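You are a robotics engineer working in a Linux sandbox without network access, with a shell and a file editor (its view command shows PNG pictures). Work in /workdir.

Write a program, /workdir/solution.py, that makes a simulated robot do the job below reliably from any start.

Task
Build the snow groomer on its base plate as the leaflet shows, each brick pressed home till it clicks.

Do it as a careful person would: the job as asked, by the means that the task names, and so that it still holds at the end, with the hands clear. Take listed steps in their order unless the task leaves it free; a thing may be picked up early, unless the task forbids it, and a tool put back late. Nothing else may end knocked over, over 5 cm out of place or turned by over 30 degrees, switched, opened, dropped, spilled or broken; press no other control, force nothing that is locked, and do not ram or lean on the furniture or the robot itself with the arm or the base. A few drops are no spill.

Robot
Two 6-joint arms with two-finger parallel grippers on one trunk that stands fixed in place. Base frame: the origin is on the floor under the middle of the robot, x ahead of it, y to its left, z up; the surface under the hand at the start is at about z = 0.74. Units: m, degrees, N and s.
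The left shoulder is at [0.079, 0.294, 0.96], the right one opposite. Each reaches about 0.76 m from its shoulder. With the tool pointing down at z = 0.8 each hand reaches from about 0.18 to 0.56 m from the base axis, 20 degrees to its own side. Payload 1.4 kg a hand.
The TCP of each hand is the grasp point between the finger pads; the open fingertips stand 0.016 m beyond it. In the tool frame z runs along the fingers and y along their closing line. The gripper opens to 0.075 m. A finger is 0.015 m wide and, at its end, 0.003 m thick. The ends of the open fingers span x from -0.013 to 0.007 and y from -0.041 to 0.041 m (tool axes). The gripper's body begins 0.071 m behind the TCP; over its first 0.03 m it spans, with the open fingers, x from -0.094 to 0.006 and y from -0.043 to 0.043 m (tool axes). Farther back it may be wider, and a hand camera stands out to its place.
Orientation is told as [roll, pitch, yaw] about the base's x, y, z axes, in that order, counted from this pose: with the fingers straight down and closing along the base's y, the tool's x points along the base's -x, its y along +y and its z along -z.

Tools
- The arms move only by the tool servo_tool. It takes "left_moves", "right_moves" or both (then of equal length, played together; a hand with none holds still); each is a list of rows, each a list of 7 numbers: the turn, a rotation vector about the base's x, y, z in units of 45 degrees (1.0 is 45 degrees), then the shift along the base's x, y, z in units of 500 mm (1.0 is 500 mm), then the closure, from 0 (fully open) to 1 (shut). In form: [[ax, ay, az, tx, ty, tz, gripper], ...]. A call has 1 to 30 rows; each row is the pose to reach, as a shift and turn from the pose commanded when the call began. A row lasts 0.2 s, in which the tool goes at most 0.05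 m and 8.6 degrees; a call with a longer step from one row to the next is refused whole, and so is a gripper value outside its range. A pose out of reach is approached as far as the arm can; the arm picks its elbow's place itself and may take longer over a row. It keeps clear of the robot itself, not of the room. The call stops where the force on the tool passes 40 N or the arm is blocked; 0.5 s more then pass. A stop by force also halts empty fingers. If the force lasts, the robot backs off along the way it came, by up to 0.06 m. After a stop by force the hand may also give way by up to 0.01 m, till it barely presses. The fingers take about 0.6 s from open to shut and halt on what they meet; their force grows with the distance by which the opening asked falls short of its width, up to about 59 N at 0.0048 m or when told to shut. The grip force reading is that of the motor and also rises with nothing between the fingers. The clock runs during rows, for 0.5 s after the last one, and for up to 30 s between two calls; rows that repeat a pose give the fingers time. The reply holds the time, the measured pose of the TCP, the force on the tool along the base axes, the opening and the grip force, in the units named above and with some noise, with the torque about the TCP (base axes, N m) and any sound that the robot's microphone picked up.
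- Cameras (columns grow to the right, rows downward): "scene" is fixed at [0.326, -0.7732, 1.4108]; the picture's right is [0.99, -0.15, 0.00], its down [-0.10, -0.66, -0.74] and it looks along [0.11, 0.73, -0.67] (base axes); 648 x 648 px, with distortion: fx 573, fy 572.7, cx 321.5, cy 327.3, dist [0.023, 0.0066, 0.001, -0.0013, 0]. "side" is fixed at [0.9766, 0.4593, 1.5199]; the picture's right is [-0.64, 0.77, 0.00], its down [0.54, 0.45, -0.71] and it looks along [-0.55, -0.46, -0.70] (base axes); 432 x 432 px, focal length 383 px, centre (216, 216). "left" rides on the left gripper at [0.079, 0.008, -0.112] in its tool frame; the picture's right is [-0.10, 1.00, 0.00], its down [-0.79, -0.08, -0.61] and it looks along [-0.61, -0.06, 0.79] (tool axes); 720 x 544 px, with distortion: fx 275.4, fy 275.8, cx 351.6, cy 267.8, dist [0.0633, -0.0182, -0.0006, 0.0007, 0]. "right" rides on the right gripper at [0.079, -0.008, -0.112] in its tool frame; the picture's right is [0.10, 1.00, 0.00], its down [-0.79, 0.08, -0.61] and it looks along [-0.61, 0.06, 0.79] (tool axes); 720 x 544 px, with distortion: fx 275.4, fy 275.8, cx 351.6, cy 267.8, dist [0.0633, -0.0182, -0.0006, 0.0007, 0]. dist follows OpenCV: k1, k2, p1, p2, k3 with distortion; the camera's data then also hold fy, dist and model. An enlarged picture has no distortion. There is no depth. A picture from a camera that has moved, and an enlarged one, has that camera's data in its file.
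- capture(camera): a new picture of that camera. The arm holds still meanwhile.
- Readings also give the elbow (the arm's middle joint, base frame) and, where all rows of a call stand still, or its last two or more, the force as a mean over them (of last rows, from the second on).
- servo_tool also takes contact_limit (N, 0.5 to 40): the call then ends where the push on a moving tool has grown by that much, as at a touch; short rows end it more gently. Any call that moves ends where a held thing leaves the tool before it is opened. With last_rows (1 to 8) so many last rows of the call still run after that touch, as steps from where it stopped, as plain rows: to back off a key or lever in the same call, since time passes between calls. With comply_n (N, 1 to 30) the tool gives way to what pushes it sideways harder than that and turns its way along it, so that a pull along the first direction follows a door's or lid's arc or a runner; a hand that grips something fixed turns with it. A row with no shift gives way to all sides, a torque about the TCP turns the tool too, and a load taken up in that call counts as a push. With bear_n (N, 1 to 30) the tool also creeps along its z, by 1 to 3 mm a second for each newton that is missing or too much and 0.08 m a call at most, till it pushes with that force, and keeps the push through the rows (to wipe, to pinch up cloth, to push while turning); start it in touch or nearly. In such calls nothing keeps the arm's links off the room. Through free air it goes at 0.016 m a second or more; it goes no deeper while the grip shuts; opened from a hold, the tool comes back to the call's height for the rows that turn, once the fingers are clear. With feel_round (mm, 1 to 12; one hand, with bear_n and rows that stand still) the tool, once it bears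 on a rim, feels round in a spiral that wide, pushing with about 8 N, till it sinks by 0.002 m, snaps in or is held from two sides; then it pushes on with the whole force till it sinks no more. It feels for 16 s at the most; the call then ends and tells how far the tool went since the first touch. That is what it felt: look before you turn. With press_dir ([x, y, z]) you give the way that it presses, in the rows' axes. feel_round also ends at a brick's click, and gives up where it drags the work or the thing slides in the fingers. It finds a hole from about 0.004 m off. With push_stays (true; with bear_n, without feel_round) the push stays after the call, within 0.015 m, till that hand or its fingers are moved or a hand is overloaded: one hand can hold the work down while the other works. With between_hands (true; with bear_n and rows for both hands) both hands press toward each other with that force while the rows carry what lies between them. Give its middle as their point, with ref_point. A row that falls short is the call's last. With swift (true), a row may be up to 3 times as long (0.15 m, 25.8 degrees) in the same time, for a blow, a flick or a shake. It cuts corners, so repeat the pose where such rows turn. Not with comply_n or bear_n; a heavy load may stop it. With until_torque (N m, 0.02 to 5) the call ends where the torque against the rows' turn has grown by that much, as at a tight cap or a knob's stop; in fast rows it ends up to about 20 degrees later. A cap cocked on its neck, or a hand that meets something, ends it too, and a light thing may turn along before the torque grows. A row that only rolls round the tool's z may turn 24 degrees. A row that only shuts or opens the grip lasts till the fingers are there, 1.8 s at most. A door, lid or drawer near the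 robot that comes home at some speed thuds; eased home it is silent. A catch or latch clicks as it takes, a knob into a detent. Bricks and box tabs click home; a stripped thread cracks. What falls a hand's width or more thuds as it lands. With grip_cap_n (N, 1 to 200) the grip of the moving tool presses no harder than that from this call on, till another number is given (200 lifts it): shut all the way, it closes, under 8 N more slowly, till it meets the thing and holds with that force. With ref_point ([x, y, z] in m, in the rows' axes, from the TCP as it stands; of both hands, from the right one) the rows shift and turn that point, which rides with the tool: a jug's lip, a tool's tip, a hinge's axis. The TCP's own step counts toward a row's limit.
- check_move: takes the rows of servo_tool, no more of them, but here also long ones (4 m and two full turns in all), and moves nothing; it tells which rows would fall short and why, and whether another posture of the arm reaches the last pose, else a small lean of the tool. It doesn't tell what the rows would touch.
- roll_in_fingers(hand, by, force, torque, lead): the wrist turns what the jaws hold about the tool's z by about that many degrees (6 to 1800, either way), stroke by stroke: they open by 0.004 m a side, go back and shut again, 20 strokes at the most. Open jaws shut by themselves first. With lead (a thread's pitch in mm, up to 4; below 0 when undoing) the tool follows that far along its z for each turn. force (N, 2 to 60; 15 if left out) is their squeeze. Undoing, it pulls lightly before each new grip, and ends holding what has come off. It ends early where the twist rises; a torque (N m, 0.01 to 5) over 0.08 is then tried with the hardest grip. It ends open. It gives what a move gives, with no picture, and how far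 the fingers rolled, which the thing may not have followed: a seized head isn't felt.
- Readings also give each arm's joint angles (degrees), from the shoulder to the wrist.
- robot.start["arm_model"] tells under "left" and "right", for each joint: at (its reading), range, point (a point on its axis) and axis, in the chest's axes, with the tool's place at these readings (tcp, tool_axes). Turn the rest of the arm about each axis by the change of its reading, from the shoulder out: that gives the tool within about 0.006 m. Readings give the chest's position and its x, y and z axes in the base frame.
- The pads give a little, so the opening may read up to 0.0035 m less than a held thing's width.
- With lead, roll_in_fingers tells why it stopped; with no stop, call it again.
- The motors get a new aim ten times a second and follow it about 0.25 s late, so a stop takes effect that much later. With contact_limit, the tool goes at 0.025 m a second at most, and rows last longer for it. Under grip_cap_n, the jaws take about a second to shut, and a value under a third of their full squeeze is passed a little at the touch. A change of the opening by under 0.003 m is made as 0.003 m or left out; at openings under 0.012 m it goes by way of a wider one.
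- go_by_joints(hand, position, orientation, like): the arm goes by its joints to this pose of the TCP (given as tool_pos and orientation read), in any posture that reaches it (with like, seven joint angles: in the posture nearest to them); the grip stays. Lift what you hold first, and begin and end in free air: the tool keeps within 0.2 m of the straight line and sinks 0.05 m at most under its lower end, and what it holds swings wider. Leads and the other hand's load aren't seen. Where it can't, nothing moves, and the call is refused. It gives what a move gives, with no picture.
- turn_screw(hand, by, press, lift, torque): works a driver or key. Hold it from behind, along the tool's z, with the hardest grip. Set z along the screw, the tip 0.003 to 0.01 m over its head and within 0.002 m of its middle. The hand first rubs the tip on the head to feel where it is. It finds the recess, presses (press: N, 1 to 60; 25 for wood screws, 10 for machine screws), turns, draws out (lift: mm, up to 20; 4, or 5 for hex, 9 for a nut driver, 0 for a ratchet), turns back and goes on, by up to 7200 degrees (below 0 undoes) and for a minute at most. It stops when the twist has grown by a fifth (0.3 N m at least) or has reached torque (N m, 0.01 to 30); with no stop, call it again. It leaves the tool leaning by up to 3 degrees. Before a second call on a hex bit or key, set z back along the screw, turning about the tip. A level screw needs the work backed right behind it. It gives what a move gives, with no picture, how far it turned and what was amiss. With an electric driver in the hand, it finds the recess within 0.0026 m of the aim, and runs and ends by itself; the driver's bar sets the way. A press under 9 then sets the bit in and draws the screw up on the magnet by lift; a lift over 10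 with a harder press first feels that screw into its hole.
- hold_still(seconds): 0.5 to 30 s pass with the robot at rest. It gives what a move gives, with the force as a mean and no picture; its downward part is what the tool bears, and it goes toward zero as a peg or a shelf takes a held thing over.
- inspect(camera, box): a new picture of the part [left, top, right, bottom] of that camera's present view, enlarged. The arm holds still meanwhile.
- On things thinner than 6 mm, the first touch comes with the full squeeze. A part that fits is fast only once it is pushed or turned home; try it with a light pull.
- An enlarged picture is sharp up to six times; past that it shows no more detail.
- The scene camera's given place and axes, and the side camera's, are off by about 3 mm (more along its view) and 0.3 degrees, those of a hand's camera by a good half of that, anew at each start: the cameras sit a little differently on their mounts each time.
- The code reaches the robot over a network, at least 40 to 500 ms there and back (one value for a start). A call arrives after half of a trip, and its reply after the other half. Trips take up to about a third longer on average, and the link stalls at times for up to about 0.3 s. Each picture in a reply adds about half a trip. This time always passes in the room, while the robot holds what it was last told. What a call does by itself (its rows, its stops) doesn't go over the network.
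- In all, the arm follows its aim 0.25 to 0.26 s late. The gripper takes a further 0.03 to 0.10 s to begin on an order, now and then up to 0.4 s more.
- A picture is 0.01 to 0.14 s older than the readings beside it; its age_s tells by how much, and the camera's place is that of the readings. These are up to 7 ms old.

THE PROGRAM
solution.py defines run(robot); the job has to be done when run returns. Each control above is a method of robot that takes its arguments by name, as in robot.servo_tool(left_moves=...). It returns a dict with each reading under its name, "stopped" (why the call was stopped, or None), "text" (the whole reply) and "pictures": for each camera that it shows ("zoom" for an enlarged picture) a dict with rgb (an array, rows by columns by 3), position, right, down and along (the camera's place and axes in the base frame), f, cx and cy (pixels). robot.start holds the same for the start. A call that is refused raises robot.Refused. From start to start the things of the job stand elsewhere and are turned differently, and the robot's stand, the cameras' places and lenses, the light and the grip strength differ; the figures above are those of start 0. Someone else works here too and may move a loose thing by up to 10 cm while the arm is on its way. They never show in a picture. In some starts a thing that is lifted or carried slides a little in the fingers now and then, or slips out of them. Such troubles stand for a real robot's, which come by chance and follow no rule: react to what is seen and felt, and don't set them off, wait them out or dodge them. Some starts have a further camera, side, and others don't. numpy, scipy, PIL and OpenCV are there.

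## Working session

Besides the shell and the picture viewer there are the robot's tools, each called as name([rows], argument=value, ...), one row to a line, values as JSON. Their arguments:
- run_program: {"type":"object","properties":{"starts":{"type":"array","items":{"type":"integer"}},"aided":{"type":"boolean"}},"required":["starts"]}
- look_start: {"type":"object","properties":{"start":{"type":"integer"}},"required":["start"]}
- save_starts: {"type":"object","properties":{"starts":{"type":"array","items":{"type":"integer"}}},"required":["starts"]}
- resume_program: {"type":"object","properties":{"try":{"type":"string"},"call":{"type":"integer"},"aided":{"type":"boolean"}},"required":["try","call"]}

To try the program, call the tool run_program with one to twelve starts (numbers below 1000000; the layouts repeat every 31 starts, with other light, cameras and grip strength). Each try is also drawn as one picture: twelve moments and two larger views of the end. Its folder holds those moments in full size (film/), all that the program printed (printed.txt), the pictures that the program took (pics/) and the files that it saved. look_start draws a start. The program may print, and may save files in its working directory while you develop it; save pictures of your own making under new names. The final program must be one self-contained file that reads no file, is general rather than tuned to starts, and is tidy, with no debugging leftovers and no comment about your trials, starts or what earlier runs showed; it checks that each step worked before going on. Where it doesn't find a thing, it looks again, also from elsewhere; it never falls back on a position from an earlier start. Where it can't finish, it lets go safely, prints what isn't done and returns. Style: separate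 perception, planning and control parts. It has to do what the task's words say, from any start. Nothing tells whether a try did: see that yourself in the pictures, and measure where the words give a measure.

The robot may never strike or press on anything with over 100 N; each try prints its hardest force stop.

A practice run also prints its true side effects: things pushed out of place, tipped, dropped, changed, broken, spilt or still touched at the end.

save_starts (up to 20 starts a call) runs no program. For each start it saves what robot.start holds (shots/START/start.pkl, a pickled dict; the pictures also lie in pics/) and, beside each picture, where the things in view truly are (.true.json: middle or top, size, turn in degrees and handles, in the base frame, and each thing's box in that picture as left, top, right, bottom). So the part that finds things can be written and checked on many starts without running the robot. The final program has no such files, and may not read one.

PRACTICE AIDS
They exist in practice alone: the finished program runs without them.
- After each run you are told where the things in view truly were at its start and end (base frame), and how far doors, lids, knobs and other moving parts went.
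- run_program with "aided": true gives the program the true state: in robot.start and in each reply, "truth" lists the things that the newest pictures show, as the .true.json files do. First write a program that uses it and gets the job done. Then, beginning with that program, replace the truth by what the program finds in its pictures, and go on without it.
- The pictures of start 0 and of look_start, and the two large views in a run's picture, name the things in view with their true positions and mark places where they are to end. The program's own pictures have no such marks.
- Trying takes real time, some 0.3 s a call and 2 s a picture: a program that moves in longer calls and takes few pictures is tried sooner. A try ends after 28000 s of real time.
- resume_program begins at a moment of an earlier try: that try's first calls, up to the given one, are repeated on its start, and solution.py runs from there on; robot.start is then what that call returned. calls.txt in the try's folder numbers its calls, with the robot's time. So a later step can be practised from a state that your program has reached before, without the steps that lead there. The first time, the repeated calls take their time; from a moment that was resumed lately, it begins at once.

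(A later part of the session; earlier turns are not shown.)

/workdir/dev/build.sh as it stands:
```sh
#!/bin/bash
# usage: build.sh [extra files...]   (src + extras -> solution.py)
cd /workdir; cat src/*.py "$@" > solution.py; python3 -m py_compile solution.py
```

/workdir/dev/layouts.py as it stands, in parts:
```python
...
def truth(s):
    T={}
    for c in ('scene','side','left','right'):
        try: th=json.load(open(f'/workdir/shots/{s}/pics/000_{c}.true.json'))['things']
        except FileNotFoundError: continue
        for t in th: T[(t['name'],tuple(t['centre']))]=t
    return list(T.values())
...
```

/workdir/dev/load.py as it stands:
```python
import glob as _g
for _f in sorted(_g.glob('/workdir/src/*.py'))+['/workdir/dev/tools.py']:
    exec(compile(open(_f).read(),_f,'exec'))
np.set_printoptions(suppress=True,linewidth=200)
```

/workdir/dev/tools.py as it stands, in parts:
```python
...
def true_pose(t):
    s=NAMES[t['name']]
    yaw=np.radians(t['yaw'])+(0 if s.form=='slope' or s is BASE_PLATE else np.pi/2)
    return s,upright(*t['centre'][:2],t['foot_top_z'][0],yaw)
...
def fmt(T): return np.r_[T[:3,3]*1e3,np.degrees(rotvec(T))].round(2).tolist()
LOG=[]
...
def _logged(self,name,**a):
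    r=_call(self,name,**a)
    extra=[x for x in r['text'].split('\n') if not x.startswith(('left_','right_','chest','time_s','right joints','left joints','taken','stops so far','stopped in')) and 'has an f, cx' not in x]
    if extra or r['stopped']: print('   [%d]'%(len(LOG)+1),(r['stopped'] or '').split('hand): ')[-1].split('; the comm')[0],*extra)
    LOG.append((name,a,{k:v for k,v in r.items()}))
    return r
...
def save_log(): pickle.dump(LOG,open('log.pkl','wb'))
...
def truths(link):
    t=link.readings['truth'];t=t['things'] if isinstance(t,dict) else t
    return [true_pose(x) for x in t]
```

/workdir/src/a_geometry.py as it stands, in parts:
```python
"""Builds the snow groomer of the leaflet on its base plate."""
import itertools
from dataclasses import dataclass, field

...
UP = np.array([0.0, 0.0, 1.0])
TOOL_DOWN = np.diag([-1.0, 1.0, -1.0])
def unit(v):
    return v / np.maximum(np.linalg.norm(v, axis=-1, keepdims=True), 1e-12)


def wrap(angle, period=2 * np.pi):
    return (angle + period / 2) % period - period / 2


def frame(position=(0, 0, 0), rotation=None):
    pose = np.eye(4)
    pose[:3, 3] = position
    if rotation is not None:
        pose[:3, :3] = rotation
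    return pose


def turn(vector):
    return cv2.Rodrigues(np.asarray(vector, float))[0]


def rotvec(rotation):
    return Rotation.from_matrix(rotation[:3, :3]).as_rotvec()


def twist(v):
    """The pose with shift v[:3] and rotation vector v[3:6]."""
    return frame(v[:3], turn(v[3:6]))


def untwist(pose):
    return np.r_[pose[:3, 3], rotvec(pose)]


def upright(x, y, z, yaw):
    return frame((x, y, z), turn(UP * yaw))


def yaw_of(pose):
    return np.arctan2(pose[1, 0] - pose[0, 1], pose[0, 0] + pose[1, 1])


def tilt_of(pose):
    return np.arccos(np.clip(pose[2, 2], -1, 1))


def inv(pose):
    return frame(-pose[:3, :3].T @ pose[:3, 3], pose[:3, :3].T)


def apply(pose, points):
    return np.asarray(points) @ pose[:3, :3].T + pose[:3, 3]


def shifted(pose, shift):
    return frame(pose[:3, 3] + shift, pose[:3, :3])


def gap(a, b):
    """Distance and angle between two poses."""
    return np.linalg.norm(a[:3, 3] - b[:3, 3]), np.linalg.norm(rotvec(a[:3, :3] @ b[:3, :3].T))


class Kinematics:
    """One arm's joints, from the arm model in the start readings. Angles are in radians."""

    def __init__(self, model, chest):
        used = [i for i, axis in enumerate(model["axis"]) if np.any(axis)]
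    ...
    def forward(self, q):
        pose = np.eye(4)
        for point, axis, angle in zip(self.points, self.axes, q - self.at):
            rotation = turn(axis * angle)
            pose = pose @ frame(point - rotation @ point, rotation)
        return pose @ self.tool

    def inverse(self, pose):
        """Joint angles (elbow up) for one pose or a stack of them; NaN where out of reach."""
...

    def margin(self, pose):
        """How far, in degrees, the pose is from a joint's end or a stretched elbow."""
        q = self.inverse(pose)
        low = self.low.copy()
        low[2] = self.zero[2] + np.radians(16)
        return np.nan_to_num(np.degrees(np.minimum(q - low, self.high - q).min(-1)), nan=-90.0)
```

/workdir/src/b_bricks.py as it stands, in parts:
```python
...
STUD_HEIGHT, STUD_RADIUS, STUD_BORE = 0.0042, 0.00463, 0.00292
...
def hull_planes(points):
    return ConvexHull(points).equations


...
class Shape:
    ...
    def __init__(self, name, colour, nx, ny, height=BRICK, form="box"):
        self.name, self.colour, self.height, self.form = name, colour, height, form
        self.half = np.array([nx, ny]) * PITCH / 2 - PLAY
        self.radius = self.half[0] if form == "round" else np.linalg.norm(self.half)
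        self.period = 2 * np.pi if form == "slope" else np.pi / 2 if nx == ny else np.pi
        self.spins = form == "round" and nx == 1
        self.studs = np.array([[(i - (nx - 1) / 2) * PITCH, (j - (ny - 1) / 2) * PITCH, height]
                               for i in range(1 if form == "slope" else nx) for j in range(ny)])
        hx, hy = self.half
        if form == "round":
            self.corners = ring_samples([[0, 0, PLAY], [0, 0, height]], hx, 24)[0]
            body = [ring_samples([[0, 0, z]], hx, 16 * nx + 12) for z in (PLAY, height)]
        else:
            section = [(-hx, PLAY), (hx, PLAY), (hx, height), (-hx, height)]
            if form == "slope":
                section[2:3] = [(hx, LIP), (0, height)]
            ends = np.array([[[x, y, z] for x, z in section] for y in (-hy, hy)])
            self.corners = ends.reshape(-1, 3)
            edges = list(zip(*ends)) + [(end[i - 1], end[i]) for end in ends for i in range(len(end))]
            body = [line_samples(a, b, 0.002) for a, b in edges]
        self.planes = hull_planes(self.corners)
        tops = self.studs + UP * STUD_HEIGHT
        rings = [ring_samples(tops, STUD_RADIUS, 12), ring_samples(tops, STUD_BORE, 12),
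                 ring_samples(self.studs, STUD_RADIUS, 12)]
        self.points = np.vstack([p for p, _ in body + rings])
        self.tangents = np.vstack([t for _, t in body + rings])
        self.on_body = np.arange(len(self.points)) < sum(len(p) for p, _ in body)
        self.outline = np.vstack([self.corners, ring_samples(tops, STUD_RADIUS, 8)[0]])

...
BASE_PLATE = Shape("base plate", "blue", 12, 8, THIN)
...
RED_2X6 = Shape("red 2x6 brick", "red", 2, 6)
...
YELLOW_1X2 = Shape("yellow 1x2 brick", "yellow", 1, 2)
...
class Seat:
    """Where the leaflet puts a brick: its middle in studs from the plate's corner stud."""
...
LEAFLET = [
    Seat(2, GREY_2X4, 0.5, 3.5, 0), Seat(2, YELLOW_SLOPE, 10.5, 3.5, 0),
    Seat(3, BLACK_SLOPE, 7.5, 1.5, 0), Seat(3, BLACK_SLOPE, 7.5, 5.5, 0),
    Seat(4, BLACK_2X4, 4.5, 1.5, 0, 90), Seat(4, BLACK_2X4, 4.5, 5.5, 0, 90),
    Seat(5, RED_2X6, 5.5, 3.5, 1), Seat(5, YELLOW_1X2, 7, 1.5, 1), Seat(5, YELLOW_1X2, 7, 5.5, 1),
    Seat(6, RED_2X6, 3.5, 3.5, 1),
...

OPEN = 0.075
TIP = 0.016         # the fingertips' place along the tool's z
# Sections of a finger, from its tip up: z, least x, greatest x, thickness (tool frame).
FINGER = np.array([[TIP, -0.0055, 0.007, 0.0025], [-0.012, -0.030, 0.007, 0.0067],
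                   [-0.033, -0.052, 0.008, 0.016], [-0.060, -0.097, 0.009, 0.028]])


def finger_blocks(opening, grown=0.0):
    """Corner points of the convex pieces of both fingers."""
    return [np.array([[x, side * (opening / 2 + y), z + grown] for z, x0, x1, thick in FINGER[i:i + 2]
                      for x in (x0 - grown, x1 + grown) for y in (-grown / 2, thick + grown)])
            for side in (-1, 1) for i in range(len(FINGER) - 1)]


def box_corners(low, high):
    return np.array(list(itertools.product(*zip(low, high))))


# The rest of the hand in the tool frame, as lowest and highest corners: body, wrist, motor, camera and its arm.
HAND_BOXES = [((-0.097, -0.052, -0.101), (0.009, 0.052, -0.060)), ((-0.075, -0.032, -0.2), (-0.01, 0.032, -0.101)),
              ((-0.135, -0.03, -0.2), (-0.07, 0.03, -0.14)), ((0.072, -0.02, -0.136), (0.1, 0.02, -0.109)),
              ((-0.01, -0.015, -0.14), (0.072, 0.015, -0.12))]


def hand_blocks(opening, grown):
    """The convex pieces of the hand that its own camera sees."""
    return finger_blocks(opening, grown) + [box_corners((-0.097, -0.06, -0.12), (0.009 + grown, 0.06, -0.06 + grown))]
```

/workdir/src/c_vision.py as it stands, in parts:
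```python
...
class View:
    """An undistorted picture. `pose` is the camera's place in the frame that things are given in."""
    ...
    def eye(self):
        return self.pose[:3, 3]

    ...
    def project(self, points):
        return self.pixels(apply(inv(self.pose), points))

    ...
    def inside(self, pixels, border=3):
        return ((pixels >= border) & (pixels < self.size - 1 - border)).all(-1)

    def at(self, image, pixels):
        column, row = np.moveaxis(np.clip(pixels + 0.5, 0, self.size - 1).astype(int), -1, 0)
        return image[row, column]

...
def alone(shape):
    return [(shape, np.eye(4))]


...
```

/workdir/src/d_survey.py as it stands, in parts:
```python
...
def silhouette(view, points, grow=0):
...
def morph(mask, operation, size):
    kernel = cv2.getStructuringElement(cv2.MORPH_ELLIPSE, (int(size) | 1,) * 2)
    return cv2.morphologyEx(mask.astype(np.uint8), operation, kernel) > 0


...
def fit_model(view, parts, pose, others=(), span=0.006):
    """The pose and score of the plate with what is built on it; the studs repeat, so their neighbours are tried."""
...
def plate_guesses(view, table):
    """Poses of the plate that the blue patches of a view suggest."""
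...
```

View /workdir/view/a.png

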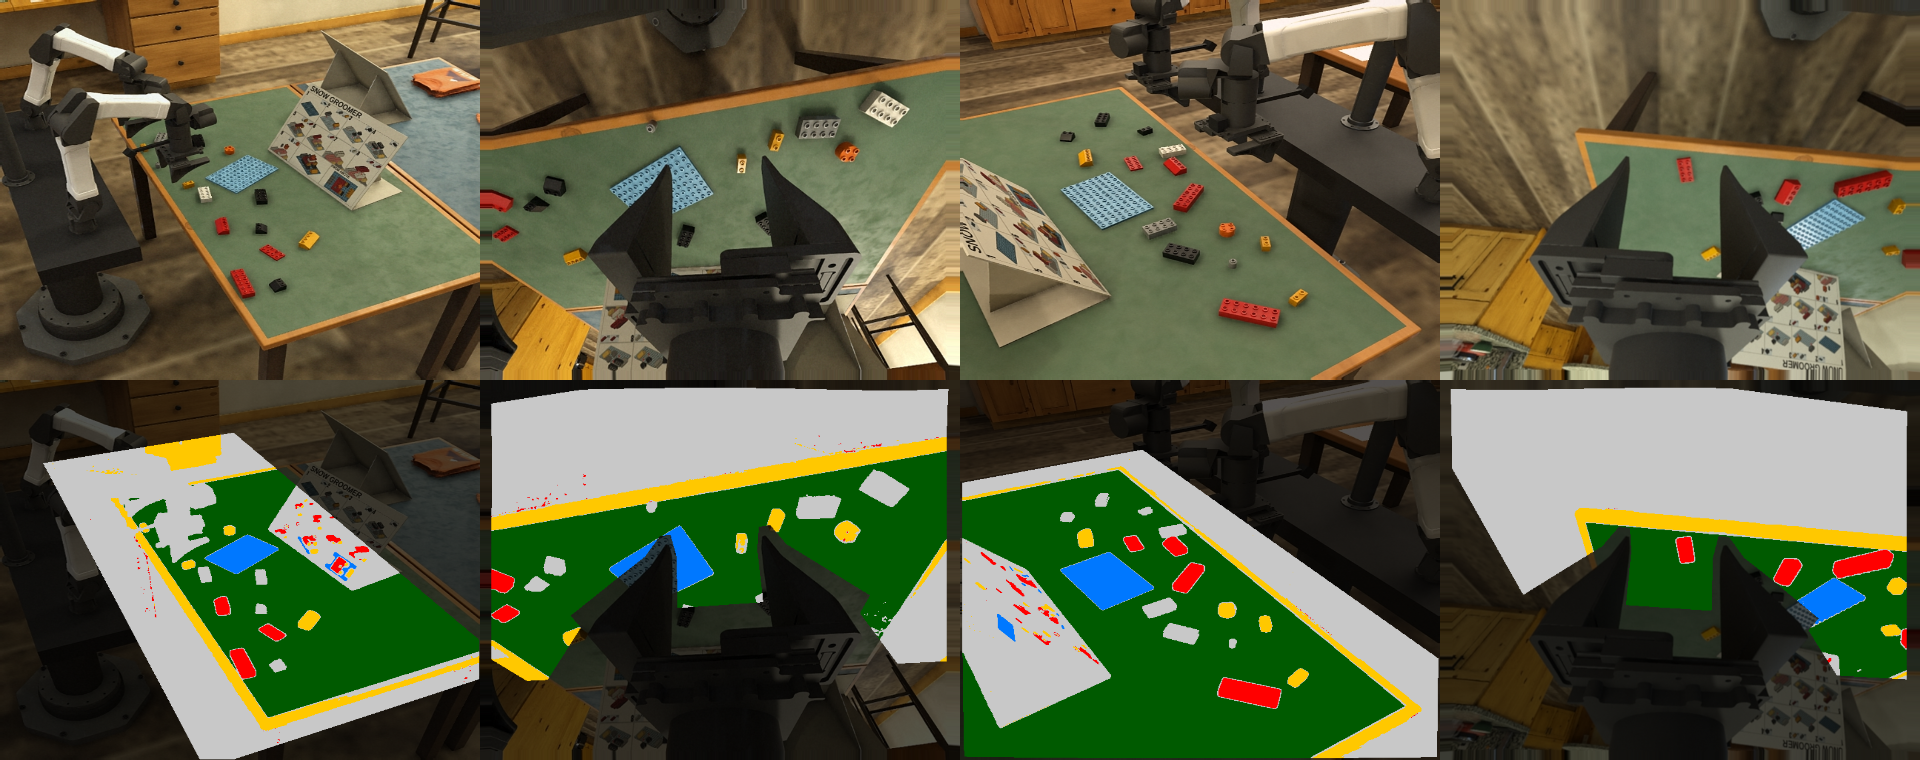

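```bash
cd /workdir; python3 - <<'E'
s=open('src/b_bricks.py').read()
s=s[:s.index("OPEN = 0.075")]+'''OPEN = 0.075
TIP = 0.016         # the fingertips' place along the tool's z
# Sections of a finger, from its tip up: z, least x, greatest x, thickness (tool frame).
FINGER = np.array([[TIP, -0.0055, 0.007, 0.0025], [-0.012, -0.030, 0.007, 0.0067],
                   [-0.033, -0.052, 0.008, 0.016], [-0.060, -0.097, 0.009, 0.028]])


def box_points(low, high, step=1.0):
    axes = [np.linspace(a, b, int((b - a) / step) + 2) for a, b in zip(low, high)]
    return np.array(list(itertools.product(*axes)))


# The gripper's body, the wrist motor, the camera's arm and the camera (tool frame).
HAND = np.vstack([box_points((-0.097, -0.055, -0.1), (0.009, 0.055, -0.06), 0.041),
                  box_points((-0.135, -0.03, -0.2), (-0.07, 0.03, -0.14)),
                  box_points((0.0, -0.008, -0.131), (0.075, 0.008, -0.13), 0.02),
                  apply(frame((0.086, 0, -0.122), turn([0, -0.66, 0])),
                        box_points((-0.011, -0.019, -0.011), (0.011, 0.019, 0.011), 0.02))])


def hand_blocks(opening, grown):
    """Corner points of the convex pieces of the hand that its own camera sees."""
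    fingers = [np.array([[x, side * (opening / 2 + y), z + grown] for z, x0, x1, thick in FINGER[i:i + 2]
                         for x in (x0 - grown, x1 + grown) for y in (-grown / 2, thick + grown)])
               for side in (-1, 1) for i in range(len(FINGER) - 1)]
    return fingers + [box_points((-0.097, -0.06, -0.12), (0.009 + grown, 0.06, -0.06 + grown))]


@functools.lru_cache(None)
def hand_points(narrowest, widest):
    """Points on the hand while the fingers move between two openings."""
    points = []
    for z in TIP - np.array([0, 3, 6, 10, 14, 19, 25, 32, 40, 50, 62]) / 1000:
        x0, x1, thick = (np.interp(-z, -FINGER[:, 0], FINGER[:, i]) for i in (1, 2, 3))
        points += [[x, side * y, z] for x in np.linspace(x0, x1, 3 + int((x1 - x0) / 0.02))
                   for y in (narrowest / 2, widest / 2 + thick) for side in (-1, 1)]
    return np.vstack([points, HAND])
'''
s=s.replace("""        self.spins = form == "round" and nx == 1
""","""        if form == "round" and nx == 1:
            self.period = np.pi / 6
        self.turns = np.array([upright(0, 0, 0, a) for a in np.arange(0, 2 * np.pi - 0.01, self.period)])
""")
s=s.replace("Seat(5, RED_2X6, 5.5, 3.5, 1), Seat(5, YELLOW_1X2, 7, 1.5, 1), Seat(5, YELLOW_1X2, 7, 5.5, 1),","Seat(5, YELLOW_1X2, 7, 1.5, 1), Seat(5, YELLOW_1X2, 7, 5.5, 1), Seat(5, RED_2X6, 5.5, 3.5, 1),")
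open('src/b_bricks.py','w').write(s)
s=open('src/a_geometry.py').read()
s=s.replace("import itertools\n","import functools\nimport itertools\n")
s=s[:s.index("    def margin(self, pose)")].rstrip()+"\n"
s=s.replace('''def shifted(pose, shift):
    return frame(pose[:3, 3] + shift, pose[:3, :3])
''','''def shifted(pose, shift):
    """One pose or a stack of them, moved along the base's axes."""
    return pose + frame(shift) - np.eye(4)


def raised(pose, height):
    return shifted(pose, UP * height)


def tool_rotation(heading, tilt):
    """The fingers close across the heading and point along it by the tilt; the camera is behind them."""
    return turn(UP * heading) @ turn([0, -tilt, 0]) @ TOOL_DOWN
''')
open('src/a_geometry.py','w').write(s)
E
cat > src/e_calib.py <<'E'


# ======================================================================================
# Perception: where the hands truly are
# ======================================================================================

class ArmModel:
    """How a hand and its camera differ from the motor readings: joint offsets, sag and camera mount."""

    SPREAD = np.r_[np.radians([1.5, 2, 2.5, 3.5, 2.5, 2.5]), np.radians([1.5, 1.5, 1.5]), [0.0025] * 3, [0.003] * 3]

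    def __init__(self, kinematics, mount):
        self.kinematics, self.mount, self.base = kinematics, mount, kinematics.base
        self.values = np.zeros(len(self.SPREAD))
        self.leeway = np.array([0.05, 0.05, 0.03, 0.1, 0.1, 0.2])
        self.tips = None        # the middle between the fingertips in the camera's frame

    def offsets(self, q, values=None):
        """True joint angles less read ones."""
        values = self.values if values is None else values
        upper, fore, hand = np.moveaxis(np.sin(np.cumsum((q - self.kinematics.zero)[..., 1:4], -1)), -1, 0)
        sag = np.stack([0 * hand, upper + 0.6 * fore - 1.2, fore - 0.9, hand, 0 * hand, 0 * hand], -1)
        return values[:6] + sag * np.r_[0, values[6:9], 0, 0]

    def correction(self, q, values=None):
        """Takes the read tool pose at these joint angles to the true one."""
        return self.kinematics.forward(q + self.offsets(q, values)) @ inv(self.kinematics.forward(q))

    def true_mount(self, values=None):
        return self.mount @ twist((self.values if values is None else values)[9:])

    def joints(self, pose):
        """The readings that go with a true pose or a stack of them; NaN where out of reach."""
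        true = self.kinematics.inverse(pose)
        return true - self.offsets(true - self.offsets(true))

    def margin(self, pose):
        """How far, in degrees, the pose is from a joint's end or a stretched elbow."""
        q, low = self.joints(pose), self.kinematics.low.copy()
        low[2] = self.kinematics.zero[2] + np.radians(12) + max(0, -self.values[2])
        return np.nan_to_num(np.degrees(np.minimum(q - low, self.kinematics.high - q).min(-1)), nan=-90.0)


@dataclass
class Sighting:
    """The base plate's pose in a hand camera's frame, with the arm's readings at that moment."""
    model: ArmModel
    q: np.ndarray
    read: np.ndarray
    plate: np.ndarray
    stay: int = 0       # counts how often the plate had been moved by then


def calibrate(sightings):
    """Fits the arms' errors so that the sightings of each stay show one level plate; returns its last pose."""
    arms = list({id(s.model): s.model for s in sightings}.values())
    size = len(ArmModel.SPREAD)

    def seen(s, values=None):
        return s.model.correction(s.q, values) @ s.read @ s.model.true_mount(values) @ s.plate

    stays = {s.stay: seen(s) for s in sightings}

    def unpack(x):
        values = {id(arm): x[i * size:(i + 1) * size] for i, arm in enumerate(arms)}
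        places = x[len(arms) * size + 1:].reshape(-1, 3)
        return values, {stay: upright(a, b, x[len(arms) * size], yaw) for stay, (a, b, yaw) in zip(stays, places)}

    def misfit(x):
        values, plates = unpack(x)
        terms = [v / ArmModel.SPREAD for v in values.values()] + [[(x[len(arms) * size] - TABLE) / 0.01]]
        for s in sightings:
            shift = 0.0007 + 0.002 * np.linalg.norm(s.plate[:3, 3])
            error = untwist(inv(plates[s.stay]) @ seen(s, values[id(s.model)]))
            terms.append(error / np.r_[[shift] * 3, [0.004] * 3])
            terms.append((s.model.correction(s.q, values[id(s.model)]) @ s.read - s.read)[:3, 3] / 0.02)
        for arm in arms:
            if arm.tips is not None:
                terms.append((apply(arm.true_mount(values[id(arm)]), arm.tips) - FINGER_POINT) / 0.0002)
        return np.concatenate(terms)

    start = np.concatenate([arm.values for arm in arms] + [[TABLE]]
                           + [[*pose[:2, 3], yaw_of(pose)] for pose in stays.values()])
    x = least_squares(misfit, start, x_scale=0.003, loss="soft_l1", f_scale=2.0, max_nfev=25).x
    values, plates = unpack(x)
    for arm in arms:
        arm.values = values[id(arm)]
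    return plates[sightings[-1].stay]
E
cat > src/f_plan.py <<'E'


# ======================================================================================
# Planning: what is where, and how much room it leaves
# ======================================================================================

@dataclass(eq=False)
class Brick:
    shape: Shape
    pose: np.ndarray


class Mat:
    """The part of the table that has been seen to be bare mat, with the holes that things make filled in."""

    CELL = 0.005

    def __init__(self):
        axes = [np.arange(low, high, self.CELL) for low, high in WORK_AREA.T]
        self.cells = np.stack(np.meshgrid(*axes, indexing="ij"), -1)
        self.seen = np.zeros(self.cells.shape[:2], bool)
        self.inset = np.zeros(self.seen.shape)

    def add(self, view, colours, table):
        points = np.dstack([self.cells, np.full(self.seen.shape, table)])
        pixels = view.project(points)
        self.seen |= morph(view.inside(pixels) & view.at(colours.mat, pixels), cv2.MORPH_OPEN, 3)
        whole = morph(np.pad(self.seen, 40), cv2.MORPH_CLOSE, 0.17 / self.CELL)
        self.inset = cv2.distanceTransform(whole.astype(np.uint8), cv2.DIST_L2, 5)[40:-40, 40:-40] * self.CELL

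    def depth(self, points):
        """How far inside the mat's edge the points are."""
        index = np.round((points[..., :2] - WORK_AREA[0]) / self.CELL).astype(int).clip(0, np.array(self.seen.shape) - 1)
        return self.inset[index[..., 0], index[..., 1]]


class World:
    """What the robot knows of the table and the things on it."""

    def __init__(self):
        self.table, self.mat = TABLE, Mat()
        self.plate = None
        self.loose, self.built = [], []

    def model(self):
        """The plate and what is built on it, in the plate's frame."""
        return alone(BASE_PLATE) + [(seat.shape, seat.pose) for seat in self.built]

    def bricks(self, without=None):
        return [(brick.shape, brick.pose) for brick in self.loose if brick is not without]

    def things(self, without=None):
        model = [] if self.plate is None else [(shape, self.plate @ pose) for shape, pose in self.model()]
        return model + self.bricks(without)

    def to_build(self):
        return [seat for seat in LEAFLET if seat not in self.built]


class Blocks:
    """Upright boxes that stand for things: one for a body and one for its studs."""

    def __init__(self, things):
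        rows = [[9, 9, 0, 0, 0, 0]]
        for shape, pose in things:
            if tilt_of(pose) < 0.08:
                low, high = shape.studs.min(0), shape.studs.max(0)
                x, y, top = apply(pose, (low + high) / 2)
                rows.append([*pose[:2, 3], yaw_of(pose), *shape.half, top])
                rows.append([x, y, yaw_of(pose), *((high - low)[:2] / 2 + STUD_RADIUS), top + STUD_HEIGHT])
            else:
                points = apply(pose, shape.outline)
                centre, sides, angle = cv2.minAreaRect(points[:, :2].astype(np.float32))
                rows.append([*centre, np.radians(angle), sides[0] / 2, sides[1] / 2, points[:, 2].max()])
        rows = np.array(rows)
        self.centre, self.yaw, self.half, self.top = rows[:, :2], rows[:, 2], rows[:, 3:5], rows[:, 5]

    def beside(self, points):
        """The level distance from each point to each box."""
        x, y = np.moveaxis(points[..., None, :2] - self.centre, -1, 0)
        cos, sin = np.cos(self.yaw), np.sin(self.yaw)
        return np.hypot(np.maximum(abs(x * cos + y * sin) - self.half[:, 0], 0),
                        np.maximum(abs(y * cos - x * sin) - self.half[:, 1], 0))

    def room(self, points):
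        """The least distance, sideways or upward, from any box to the points."""
        return np.maximum(self.beside(points), points[:, 2:] - self.top).min()

    def lift(self, points, aside):
        """How far the points have to rise to be over every box that is within `aside` of them."""
        return np.where(self.beside(points) < aside, self.top - points[:, 2:], -1).max()


@functools.lru_cache(None)
def footing(shape):
    """Points all round the underside of a shape."""
    return shape.points[shape.on_body & (shape.points[:, 2] < 0.001)][::2]


def route(arm, start, goal, points, world, over=0.018):
    """Poses that take the hand up, across and down; `points` ride with the tool and pass over all things."""
    ends = arm.joints(np.array([start, goal]))
    if np.isnan(ends).any():
        return [goal]
    ends += arm.offsets(ends)
    count = 1 + int(max(gap(start, goal)[0] / 0.025, np.degrees(abs(ends[1] - ends[0]).max()) / 6))
    blocks, poses, needed = Blocks(world.things()), [], world.table + over
    for share in np.linspace(0, 1, count + 1):
        pose = arm.kinematics.forward(ends[0] + share * (ends[1] - ends[0]))
        pose[2, 3] = start[2, 3] + share * (goal - start)[2, 3]
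        swept = apply(pose, points)
        poses.append((pose, swept[:, 2].min()))
        needed = max(needed, swept[:, 2].min() + blocks.lift(swept, 0.02) + over)
    across = [within_reach(arm, raised(pose, max(0, needed - lowest))) for pose, lowest in poses]
    return across[:1] + across + across[-1:] + [goal]


def within_reach(arm, pose):
    """The pose itself, or the nearest one toward the arm's base that the arm reaches."""
    inward = unit(np.r_[arm.base - pose[:2, 3], 0])
    for distance in np.arange(0, 0.05, 0.004):
        if arm.margin(shifted(pose, inward * distance)) > 0:
            return shifted(pose, inward * distance)
    return pose


def stance(arm, azimuth, radius, height, tilt, spin=0):
    """A tool pose given round the arm's base; angles in degrees."""
    azimuth, tilt, spin = np.radians([azimuth, tilt, spin])
    position = np.r_[arm.base + radius * np.array([np.cos(azimuth), np.sin(azimuth)]), TABLE + height]
    return frame(position, tool_rotation(azimuth, tilt) @ turn(UP * spin))


def calibration_poses(arm, plate, count):
    """Poses of widely differing joint angles from which the hand's camera has a clear view of the plate."""
    inward = -np.sign(arm.base[1])
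    poses = np.array([stance(arm, inward * azimuth, *rest) for azimuth in (-25, 0, 20, 40)
                      for rest in itertools.product((0.22, 0.33, 0.44), (0.14, 0.24), (-15, 5, 25, 45), range(-90, 91, 30))])
    corners, good = apply(plate, BASE_PLATE.corners), []
    for pose in poses[arm.margin(poses) > 10]:
        camera = pose @ arm.true_mount()
        x, y, z = apply(inv(camera), corners).T
        sight = camera[:3, 3] - plate[:3, 3]
        if (z > 0.05).all() and (abs(x / z) < 1.0).all() and (abs(y / z + 0.5) < 0.33).all() \
                and unit(sight)[2] > 0.4 and apply(pose, HAND)[:, 2].min() > TABLE + 0.12:
            good.append(pose)
    if not good:
        return []
    joints = arm.joints(np.array(good)) * [1, 1, 1, 1, 1, 0.4]
    chosen = [int(np.argmin([np.linalg.norm((pose - plate)[:3, 3]) for pose in good]))]
    while len(chosen) < min(count, len(good)):
        chosen.append(int(np.linalg.norm(joints[:, None] - joints[chosen], axis=2).min(1).argmax()))
    return [good[i] for i in sorted(chosen, key=lambda i: joints[i, 5])]
E
python3 - <<'E'
s=open('/workdir/src/b_bricks.py').read()
s=s.replace("OPEN = 0.075\n","TABLE = 0.74        # about; the true height is measured\nOPEN = 0.075\n").replace("# Sections of a finger","FINGER_POINT = np.array([0.0055, 0.0, 0.0145])       # between the fingers' corners that stand out in their camera\n# Sections of a finger")
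open('/workdir/src/b_bricks.py','w').write(s)
E
cat > src/h_arm.py <<'E'


# ======================================================================================
# Control: moving and looking with one arm
# ======================================================================================

class Link:
    """Passes calls to the robot and keeps its newest readings."""

    def __init__(self, robot):
        self.robot, self.readings = robot, dict(robot.start)

    def call(self, name, **arguments):
        reply = getattr(self.robot, name)(**arguments)
        self.readings.update(reply)
        return reply


def zoom_box(view, points, least, most_zoom=5.5):
    """A box of the view's proportions round these points, no smaller than `least` pixels across."""
    pixels = view.project(points).clip(0, view.size)
    low, high = pixels.min(0), pixels.max(0)
    share = np.clip(max(((high - low) / view.size).max(), least / view.size[0]), 1 / most_zoom, 1)
    half = view.size * share / 2
    middle = np.clip((low + high) / 2, half, view.size - half)
    return [int(round(edge)) for edge in np.r_[middle - half, middle + half]]


class Camera:
    def __init__(self, link, name):
        self.link, self.name = link, name
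        self.lens = View(link.readings["pictures"][name])

    def look(self, points=None, least=0):
        """A new picture, enlarged round the points if any are given."""
        if points is None:
            return View(self.link.call("capture", camera=self.name)["pictures"][self.name])
        box = zoom_box(self.lens, points, least)
        return View(self.link.call("inspect", camera=self.name, box=box)["pictures"]["zoom"])


class Arm(Camera):
    """One arm and its camera. Poses given to it and told by it are true ones, as far as its errors are known."""

    ROW_SHIFT, ROW_TURN = 0.04, np.radians(7.5)

    def __init__(self, link, name):
        super().__init__(link, name)
        kinematics = Kinematics(link.readings["arm_model"][name], np.array(link.readings["chest position"]))
        self.model = ArmModel(kinematics, inv(self.read) @ self.lens.told)
        self.closure = 0.0

    def __repr__(self):
        return self.name + " hand"

    def reading(self, what):
        return self.link.readings[f"{self.name}_{what}"]

    @property
    def read(self):
        rotation = Rotation.from_euler("xyz", self.reading("orientation"), degrees=True).as_matrix()
        return frame(self.reading("tool_pos"), rotation @ TOOL_DOWN)

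    @property
    def q(self):
        return np.radians(self.reading("joint angles"))[self.model.kinematics.used]

    @property
    def opening(self):
        return float(self.reading("opening"))

    @property
    def force(self):
        return np.array(self.reading("contact_force"))

    @property
    def pose(self):
        return self.model.correction(self.q) @ self.read

    def as_read(self, pose):
        """What the readings will tell when the hand truly has this pose."""
        q = self.model.joints(pose)
        return inv(self.model.correction(self.q if np.isnan(q).any() else q)) @ pose

    def play(self, reads, **options):
        """Sends a list of read poses as the rows of one call."""
        now = self.read
        rows = [[*(np.degrees(rotvec(p[:3, :3] @ now[:3, :3].T)) / 45), *((p - now)[:3, 3] / 0.5), self.closure]
                for p in reads]
        return self.link.call("servo_tool", **{self.name + "_moves": np.array(rows).tolist()}, **options)

    def rows_through(self, reads, row_shift):
        rows, start = [], self.read
        for goal in reads:
            distance, angle = gap(start, goal)
            count = int(np.ceil(max(distance / row_shift, angle / self.ROW_TURN, 1e-9)))
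            shift, rotation = (goal - start)[:3, 3], rotvec(goal[:3, :3] @ start[:3, :3].T)
            rows += [frame(start[:3, 3] + shift * k / count, turn(rotation * k / count) @ start[:3, :3])
                     for k in range(1, count + 1)]
            start = goal
        return rows

    def move(self, *goals, row_shift=ROW_SHIFT, **options):
        """Goes through the poses in straight lines; ends early where a call is stopped."""
        rows = self.rows_through([self.as_read(goal) for goal in goals], row_shift)
        while True:
            reply = self.play(rows[:30], **options)
            if len(rows) <= 30 or reply["stopped"] or "out of reach" in reply["text"]:
                return reply
            rows = self.rows_through(rows[30:], row_shift * 1.01)

    def settle(self, goal, within=0.0008, tries=3):
        for _ in range(tries):
            distance, angle = gap(self.pose, goal)
            if distance < within and angle < np.radians(0.5):
                break
            self.move(goal)

    def set_opening(self, opening):
        """The opening that the next rows will ask for."""
        self.closure = float(np.clip(1 - opening / OPEN, 0, 1))

    def grip(self, opening, **options):
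        self.set_opening(opening)
        return self.play([self.read], **options)

    def mounted(self, view):
        """Puts a view of this hand's camera where it truly is, and marks what the hand hides in it."""
        mount = self.model.true_mount()
        view.q, view.read = self.q, view.told @ inv(self.model.mount)
        view.tool = self.model.correction(view.q) @ view.read
        view.pose, view.leeway = view.tool @ mount, self.model.leeway
        view.blockers = [hull_planes(apply(inv(mount), block)) for block in hand_blocks(self.opening, 0.001)]
        view.hand_mask = np.any([silhouette(view, apply(view.tool, block))
                                 for block in hand_blocks(self.opening, 0.004)], axis=0)
        return view

    def look(self, points=None, least=0):
        self.lens.pose = self.pose @ self.model.true_mount()
        return self.mounted(super().look(points, least))
E
python3 - <<'E'
s=open('/workdir/dev/tools.py').read()
s=s.replace("LOG=[]\n","LOG=[]\n_init=Link.__init__\ndef _start(self,robot):\n    _init(self,robot);LOG.append(('start',{},dict(robot.start)))\nLink.__init__=_start\n").replace("%(len(LOG)+1)","%len(LOG)")
open('/workdir/dev/tools.py','w').write(s)
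E
cat > exp/e4.py <<'E'
def run(robot):
    link=Link(robot);arms=[Arm(link,n) for n in('right','left')];w=World();S=[]
    T=truths(link);P0=[p for k,p in T if k is BASE_PLATE][0]
    def go(a,goal): a.move(*route(a.model,a.pose,goal,hand_points(OPEN,OPEN),w,.06))
    def sight(a):
        wide=a.look();best=None
        for g in plate_guesses(wide,w.table):
            v=a.look(apply(g,BASE_PLATE.corners*1.25),160)
            P,sc=fit_model(v,alone(BASE_PLATE),g)
            if w.plate is not None and abs(wrap(yaw_of(P)-yaw_of(w.plate)))>np.pi/2: P=P@upright(0,0,0,np.pi)
            print(a.name,'sc %.2f'%sc,'dist %.2f'%np.linalg.norm(v.eye-P[:3,3]),'guess',np.round(fmt(inv(P)@g)[:3]),'vs',None if w.plate is None else np.round(fmt(inv(w.plate)@P),1).tolist())
            if sc>.5:
                S.append(Sighting(a.model,v.q,v.read,inv(v.pose)@P));w.plate=calibrate(S);w.table=w.plate[2,3];return True
    def tiles(c,rows,n):
        c.look();W,H=c.lens.size
        for j in range(rows):
            for i in range(n): link.call('inspect',camera=c.name,box=[int(i*W/n),int(j*H/n),int((i+1)*W/n),int((j+1)*H/n)])
    for a in arms: go(a,stance(a.model,0,.22,.32,25))
    for a in arms:
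        sight(a)
        if w.plate is None: w.plate=P0
        for p in calibration_poses(a.model,w.plate,5):
            go(a,p);sight(a)
        go(a,stance(a.model,0,.36,.26,35))
        for y in(-.04,.04): a.look(apply(a.pose,np.array([[.005,y,.014]])),100)
        tiles(a,2,4)
        go(a,stance(a.model,0,.2,.34,20));tiles(a,2,4)
        go(a,stance(a.model,25*np.sign(a.model.base[1]),.2,.3,10))
        print(np.degrees(a.model.values[:9]).round(1),(a.model.values[9:]*1e3).round(1))
    tiles(Camera(link0(link,robot),'scene'),3,3)
    print('plate',fmt(inv(P0)@w.plate))
    LOG.append(('values',{},{a.name:a.model.values for a in arms}))
    for n,a,r in LOG:
        for p in r.get('pictures',{}).values(): p['rgb']=cv2.imencode('.png',np.asarray(p['rgb']))[1]
    save_log()
def link0(link,robot):
    link.readings['pictures']=robot.start['pictures'];return link
E
dev/build.sh dev/tools.py exp/e4.py; cat > /tmp/q.py <<'E'
exec(open('/workdir/dev/load.py').read())
import sys,time;sys.path.insert(0,'/workdir/dev');import layouts
class R: pass
for s in range(0,31,3):
    r=R();r.start=layouts.start(s);T=[true_pose(t) for t in layouts.truth(s)];P=[p for k,p in T if k is BASE_PLATE][0]
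    for c in('left','right'):
        a=Arm(Link(r),c);t=time.time();C=calibration_poses(a.model,P,5);print(s,c,len(C),np.degrees(np.ptp(a.model.joints(np.array(C)),axis=0)).round(),round(time.time()-t,1),len(route(a.model,a.pose,C[0],hand_points(OPEN,OPEN),World())),[a.model.margin(stance(a.model,*x)).round() for x in[(0,.22,.32,25),(0,.36,.26,35),(0,.2,.34,20),(25,.2,.3,10)]] if s==0 else '')
E
python3 /tmp/q.py
```

```text
0 left 5 [ 36.  76.  72.  58.  22. 122.] 0.0 15 [np.float64(16.0), np.float64(47.0), np.float64(6.0), np.float64(6.0)]
0 right 5 [ 59.  76.  72.  56.  22. 122.] 0.0 20 [np.float64(16.0), np.float64(47.0), np.float64(6.0), np.float64(6.0)]
3 left 5 [ 41.  54.  21.  47.  29. 126.] 0.0 25 
3 right 5 [38. 47. 56. 41. 19. 73.] 0.0 14 
6 left 5 [ 50.  75.  70.  57.  19. 109.] 0.0 17 
6 right 5 [50. 69. 64. 77. 23. 97.] 0.0 20 
9 left 5 [ 41.  72.  64.  53.  29. 139.] 0.0 19 
9 right 5 [ 34.  72.  70.  60.  19. 128.] 0.0 16 
12 left 5 [ 41.  72.  70.  62.  29. 137.] 0.0 26 
12 right 5 [ 36.  66.  60.  75.  22. 127.] 0.0 18 
15 left 5 [ 43.  72.  64.  27.  29. 136.] 0.0 16 
15 right 5 [45. 45. 40. 58. 12. 97.] 0.0 12 
18 left 5 [ 36.  78.  52.  59.  22. 122.] 0.0 16 
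18 right 5 [ 37.  66.  60.  76.  22. 127.] 0.0 18 
21 left 5 [ 36.  76.  72.  56.  22. 122.] 0.0 18 
21 right 5 [42. 70. 70. 59. 12. 75.] 0.0 17 
24 left 5 [ 36.  75.  70.  56.  22. 122.] 0.0 17 
24 right 5 [ 41.  76.  72.  56.  29. 126.] 0.0 17 
27 left 5 [ 36.  76.  73.  58.  22. 122.] 0.0 21 
27 right 5 [ 43.  76.  73.  55.  19. 126.] 0.0 21 
30 left 5 [ 41.  72.  70.  62.  29. 139.] 0.0 21 
30 right 5 [ 48.  75.  70.  56.  19. 126.] 0.0 19 
```

```bash
cd /workdir; sed -i 's/stance(a.model,0,.2,.34,20)/stance(a.model,0,.22,.32,22)/; s/,.2,.3,10)/,.24,.26,15)/' exp/e4.py; dev/build.sh dev/tools.py exp/e4.py
```

```text
(no output)
```

run_program(starts=[54,55,34], aided=true)

```text
start 54: the program ran to its end; ended at 86 s after 92 calls; force stops 0; side effects: none; picture: runs/013_start54/film.png
truly, at the start (base frame, m): light blue base plate middle [0.624, -0.035, 0.745], turned -12.0 degrees; yellow two-by-four sloped brick middle [0.515, -0.231, 0.752], turned 69.0 degrees; grey two-by-four brick middle [0.379, 0.128, 0.752], turned -66.0 degrees; black two-by-two sloped brick middle [0.767, -0.316, 0.752], turned -1.0 degrees; black two-by-two sloped brick middle [0.443, -0.189, 0.752], turned -1.0 degrees; black two-by-four brick middle [0.434, -0.47, 0.752], turned -106.0 degrees; black two-by-four brick middle [0.451, -0.042, 0.752], turned -145.0 degrees; red two-by-six brick middle [0.561, 0.23, 0.752], turned 78.0 degrees; yellow one-by-two brick middle [0.372, 0.375, 0.752], turned -60.0 degrees; yellow one-by-two brick middle [0.471, 0.126, 0.752], turned -110.0 degrees; red two-by-six brick middle [0.59, -0.195, 0.752], turned 81.0 degrees; white two-by-four brick middle [0.38, 0.038, 0.752], turned -81.0 degrees; red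 two-by-four sloped brick middle [0.546, -0.345, 0.752], turned -43.0 degrees; red two-by-four building plate middle [0.592, -0.482, 0.745], turned 76.0 degrees; orange round brick middle [0.499, 0.398, 0.752], turned 103.0 degrees; grey round brick middle [0.446, 0.072, 0.752], turned 150.0 degrees
truly, at the end (base frame, m): light blue base plate middle [0.624, -0.035, 0.745], turned -12.0 degrees; yellow two-by-four sloped brick middle [0.515, -0.231, 0.752], turned 69.0 degrees; grey two-by-four brick middle [0.379, 0.128, 0.752], turned -66.0 degrees; black two-by-two sloped brick middle [0.767, -0.316, 0.752], turned -1.0 degrees; black two-by-two sloped brick middle [0.443, -0.189, 0.752], turned -1.0 degrees; black two-by-four brick middle [0.434, -0.47, 0.752], turned -106.0 degrees; black two-by-four brick middle [0.451, -0.042, 0.752], turned -145.0 degrees; red two-by-six brick middle [0.561, 0.23, 0.752], turned 78.0 degrees; yellow one-by-two brick middle [0.372, 0.375, 0.752], turned -60.0 degrees; yellow one-by-two brick middle [0.471, 0.126, 0.752], turned -110.0 degrees; red two-by-six brick middle [0.59, -0.195, 0.752], turned 81.0 degrees; white two-by-four brick middle [0.38, 0.038, 0.752], turned -81.0 degrees; red two-by-four sloped brick middle [0.546, -0.345, 0.752], turned -43.0 degrees; red two-by-four building plate middle [0.592, -0.482, 0.745], turned 76.0 degrees; orange round brick middle [0.499, 0.398, 0.752], turned 103.0 degrees; grey round brick middle [0.446, 0.072, 0.752], turned 150.0 degrees
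right sc 0.41 dist 0.70 guess [-2. -5. -3.] vs None
right sc 0.75 dist 0.60 guess [ 6.  7. -5.] vs [-16.9, 0.0, -35.9, -1.1, 3.4, 0.8]
right sc 0.77 dist 0.37 guess [ 3.  3. -2.] vs [7.4, -3.9, 6.8, 0.1, -0.6, -0.0]
right sc 0.84 dist 0.45 guess [ 3.  1. -3.] vs [-2.1, 2.6, -2.0, -0.0, 0.3, 0.3]
right sc 0.57 dist 0.62 guess [ 5.  3. -2.] vs [7.3, 0.0, -1.0, -0.2, 0.1, -0.1]
right sc 0.81 dist 0.61 guess [ 5.  4. -5.] vs [-0.5, -3.9, -1.0, -0.7, -0.5, 0.1]
[ 0.5 -0.3 -0.3 -1.3  2.3 -0.4  0.7 -0.2  0.1] [-0.5 -0.7 -3.4  1.9 -1.6 -1.2]
left sc 0.78 dist 0.69 guess [ 8. -4. -6.] vs [-9.4, 3.8, -4.1, 2.5, -0.8, -2.0]
left sc 0.81 dist 0.60 guess [ 7. -3. -6.] vs [-4.6, -7.2, 4.4, -0.4, -0.4, -0.0]
left sc 0.79 dist 0.39 guess [ 1. -0. -1.] vs [2.5, -3.3, 7.1, -0.8, -0.7, 0.2]
left sc 0.80 dist 0.52 guess [ 5. -3. -3.] vs [0.2, -0.4, -0.2, -0.2, 0.2, -0.0]
left sc 0.82 dist 0.45 guess [ 3. -2. -4.] vs [1.5, -1.0, -1.2, -0.2, -0.2, -0.2]
left sc 0.74 dist 0.63 guess [ 8. -2. -4.] vs [3.5, 2.2, -1.5, -0.1, 0.1, 0.3]
[-1.9  0.7 -0.4  1.1 -1.7  1.6  0.1  0.4  0.9] [-0.5 -0.7 -0.3  0.1 -0.9 -0.7]
plate [1.6, 6.15, 1.34, 0.0, 0.0, 0.79]

start 55: the program ran to its end; ended at 96 s after 92 calls; force stops 0; side effects: none; picture: runs/013_start55/film.png
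truly, at the start (base frame, m): light blue base plate middle [0.594, -0.045, 0.745], turned -24.0 degrees; yellow two-by-four sloped brick middle [0.768, -0.321, 0.752], turned -123.0 degrees; grey two-by-four brick middle [0.446, 0.242, 0.752], turned -102.0 degrees; black two-by-two sloped brick middle [0.501, -0.258, 0.752], turned -58.0 degrees; black two-by-two sloped brick middle [0.563, -0.177, 0.752], turned 180.0 degrees; black two-by-four brick middle [0.637, -0.258, 0.752], turned 49.0 degrees; black two-by-four brick middle [0.398, 0.107, 0.752], turned -99.0 degrees; red two-by-six brick middle [0.69, 0.315, 0.752], turned -140.0 degrees; yellow one-by-two brick middle [0.481, 0.086, 0.752], turned -158.0 degrees; yellow one-by-two brick middle [0.657, 0.221, 0.752], turned 120.0 degrees; red two-by-six brick middle [0.426, -0.043, 0.752], turned -62.0 degrees; white two-by-four brick middle [0.506, 0.209, 0.752], turned -93.0 degrees; red two-by-four sloped brick middle [0.469, -0.192, 0.752], turned -88.0 degrees; red two-by-four building plate middle [0.437, -0.444, 0.745], turned 14.0 degrees; orange round brick middle [0.538, 0.331, 0.752], turned -60.0 degrees; grey round brick middle [0.41, 0.357, 0.752], turned 41.0 degrees
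truly, at the end (base frame, m): light blue base plate middle [0.594, -0.045, 0.745], turned -24.0 degrees; yellow two-by-four sloped brick middle [0.768, -0.321, 0.752], turned -123.0 degrees; grey two-by-four brick middle [0.446, 0.242, 0.752], turned -102.0 degrees; black two-by-two sloped brick middle [0.501, -0.258, 0.752], turned -58.0 degrees; black two-by-two sloped brick middle [0.563, -0.177, 0.752], turned 180.0 degrees; black two-by-four brick middle [0.637, -0.258, 0.752], turned 49.0 degrees; black two-by-four brick middle [0.398, 0.107, 0.752], turned -99.0 degrees; red two-by-six brick middle [0.69, 0.315, 0.752], turned -140.0 degrees; yellow one-by-two brick middle [0.481, 0.086, 0.752], turned -158.0 degrees; yellow one-by-two brick middle [0.657, 0.221, 0.752], turned 120.0 degrees; red two-by-six brick middle [0.426, -0.043, 0.752], turned -62.0 degrees; white two-by-four brick middle [0.506, 0.209, 0.752], turned -93.0 degrees; red two-by-four sloped brick middle [0.469, -0.192, 0.752], turned -88.0 degrees; red two-by-four building plate middle [0.437, -0.444, 0.745], turned 14.0 degrees; orange round brick middle [0.538, 0.331, 0.752], turned -60.0 degrees; grey round brick middle [0.41, 0.357, 0.752], turned 41.0 degrees
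right sc 0.80 dist 0.64 guess [-6. -7. -8.] vs None
right sc 0.74 dist 0.58 guess [-4. -5. -4.] vs [-6.2, 0.2, -5.7, 0.6, 0.1, -0.2]
right sc 0.82 dist 0.44 guess [-3. -1. -4.] vs [2.5, -0.5, -0.2, -0.1, -0.5, 0.0]
right sc 0.76 dist 0.35 guess [-2. -2. -2.] vs [1.0, -3.6, 1.9, -0.2, -0.1, 0.2]
right sc 0.55 dist 0.57 guess [-22.  -5.  -5.] vs [15.4, 0.7, -0.5, 0.0, -0.1, -0.1]
right sc 0.79 dist 0.49 guess [-3. -2. -4.] vs [-1.6, 0.8, 0.2, 0.1, -0.1, 0.2]
[ 0.1 -0.3  0.5 -3.9  0.4  1.2  0.9 -1.8 -0.9] [ 1.3  0.3  0.8 -3.4 -0.2 -0.3]
left sc 0.78 dist 0.69 guess [-9.  4. -7.] vs [5.2, 2.3, 6.1, 0.8, 0.3, 1.3]
left sc 0.80 dist 0.59 guess [-5.  1. -4.] vs [3.5, 11.2, 1.7, 0.6, 0.1, 0.0]
left sc 0.78 dist 0.37 guess [-2.  0. -1.] vs [-1.6, 6.0, 6.6, 0.8, 0.5, 0.1]
left sc 0.79 dist 0.52 guess [-5.  2. -3.] vs [-0.8, -2.1, 0.7, -0.0, -0.0, 0.2]
left sc 0.64 dist 0.64 guess [-2.  2. -1.] vs [-6.4, -0.8, -4.1, -0.3, 0.2, 0.1]
left sc 0.76 dist 0.61 guess [-6.  0. -3.] vs [-0.9, 4.0, 6.0, 0.2, 0.2, -0.2]
[-1.6  0.3 -0.1 -0.1  0.4 -2.   0.3  0.3  0.8] [ 0.5  0.2 -1.1 -1.  -2.7 -1.8]
plate [3.64, 17.78, -1.05, -0.0, -0.0, -178.97]

start 34: the program ran to its end; ended at 94 s after 92 calls; force stops 0; side effects: none; picture: runs/013_start34/film.png
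truly, at the start (base frame, m): light blue base plate middle [0.432, -0.115, 0.745], turned 111.0 degrees; yellow two-by-four sloped brick middle [0.612, -0.445, 0.752], turned -164.0 degrees; grey two-by-four brick middle [0.34, 0.2, 0.752], turned -97.0 degrees; black two-by-two sloped brick middle [0.42, -0.413, 0.752], turned 24.0 degrees; black two-by-two sloped brick middle [0.378, -0.336, 0.752], turned 153.0 degrees; black two-by-four brick middle [0.581, -0.1, 0.752], turned -30.0 degrees; black two-by-four brick middle [0.57, 0.118, 0.752], turned 30.0 degrees; red two-by-six brick middle [0.623, 0.234, 0.752], turned -84.0 degrees; yellow one-by-two brick middle [0.39, 0.064, 0.752], turned -9.0 degrees; yellow one-by-two brick middle [0.353, 0.129, 0.752], turned 162.0 degrees; red two-by-six brick middle [0.63, -0.328, 0.752], turned -32.0 degrees; white two-by-four brick middle [0.328, 0.306, 0.752], turned -121.0 degrees; red two-by-four sloped brick middle [0.386, -0.495, 0.752], turned 133.0 degrees; red two-by-four building plate middle [0.497, -0.573, 0.745], turned -70.0 degrees; orange round brick middle [0.397, 0.265, 0.752], turned 77.0 degrees; grey round brick middle [0.292, -0.086, 0.752], turned 132.0 degrees
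truly, at the end (base frame, m): light blue base plate middle [0.432, -0.115, 0.745], turned 111.0 degrees; yellow two-by-four sloped brick middle [0.612, -0.445, 0.752], turned -164.0 degrees; grey two-by-four brick middle [0.34, 0.2, 0.752], turned -97.0 degrees; black two-by-two sloped brick middle [0.42, -0.413, 0.752], turned 24.0 degrees; black two-by-two sloped brick middle [0.378, -0.336, 0.752], turned 153.0 degrees; black two-by-four brick middle [0.581, -0.1, 0.752], turned -30.0 degrees; black two-by-four brick middle [0.57, 0.118, 0.752], turned 30.0 degrees; red two-by-six brick middle [0.623, 0.234, 0.752], turned -84.0 degrees; yellow one-by-two brick middle [0.39, 0.064, 0.752], turned -9.0 degrees; yellow one-by-two brick middle [0.353, 0.129, 0.752], turned 162.0 degrees; red two-by-six brick middle [0.63, -0.328, 0.752], turned -32.0 degrees; white two-by-four brick middle [0.328, 0.306, 0.752], turned -121.0 degrees; red two-by-four sloped brick middle [0.386, -0.495, 0.752], turned 133.0 degrees; red two-by-four building plate middle [0.497, -0.573, 0.745], turned -70.0 degrees; orange round brick middle [0.397, 0.265, 0.752], turned 77.0 degrees; grey round brick middle [0.292, -0.086, 0.752], turned 132.0 degrees
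right sc 0.54 dist 0.52 guess [ 5. -4. -3.] vs None
right sc 0.78 dist 0.44 guess [ 1. -3. -2.] vs [1.5, 9.4, -1.1, 0.0, -2.7, 1.2]
right sc 0.77 dist 0.46 guess [ 1. -3. -2.] vs [1.8, 3.1, 3.2, 0.3, -2.2, 0.1]
right sc 0.77 dist 0.28 guess [ 0. -1. -1.] vs [-1.5, -2.3, 4.4, -0.3, -0.1, 0.1]
right sc 0.75 dist 0.37 guess [-0. -4. -2.] vs [0.4, 0.8, -0.2, 0.4, -0.0, -0.1]
right sc 0.84 dist 0.39 guess [-1. -1. -2.] vs [0.5, -1.4, 3.5, -0.2, -0.6, 0.0]
[ 0.  -0.1 -0.1 -2.4 -0.6 -2.9  1.   0.5  1.5] [-1.4 -0.5 -0.3 -1.3  2.2  1.7]
left sc 0.85 dist 0.64 guess [-5. -0. -2.] vs [-7.6, -22.5, 7.2, -0.3, 0.9, 1.9]
left sc 0.82 dist 0.54 guess [-3. -1. -1.] vs [-1.4, 11.5, 4.1, 0.9, 1.0, 0.1]
left sc 0.79 dist 0.46 guess [-1. -0. -0.] vs [-4.0, 0.2, 5.6, 0.2, 0.6, 0.1]
left sc 0.78 dist 0.41 guess [-5. -0. -2.] vs [-5.1, -0.9, 2.8, 0.3, -0.0, -0.1]
left sc 0.83 dist 0.53 guess [-6. -2. -3.] vs [-3.2, -2.0, 6.2, -0.2, 0.5, -0.4]
left sc 0.83 dist 0.39 guess [-3. -1. -2.] vs [-2.4, -0.1, 1.0, 0.0, 0.6, -0.4]
[-1.5  0.4  0.5  0.  -0.6 -3.6  0.4 -0.1  1.2] [ 0.5 -1.6 -2.  -1.8  0.9  0.9]
plate [3.27, -7.26, -2.71, 0.0, 0.0, 1.02]
```

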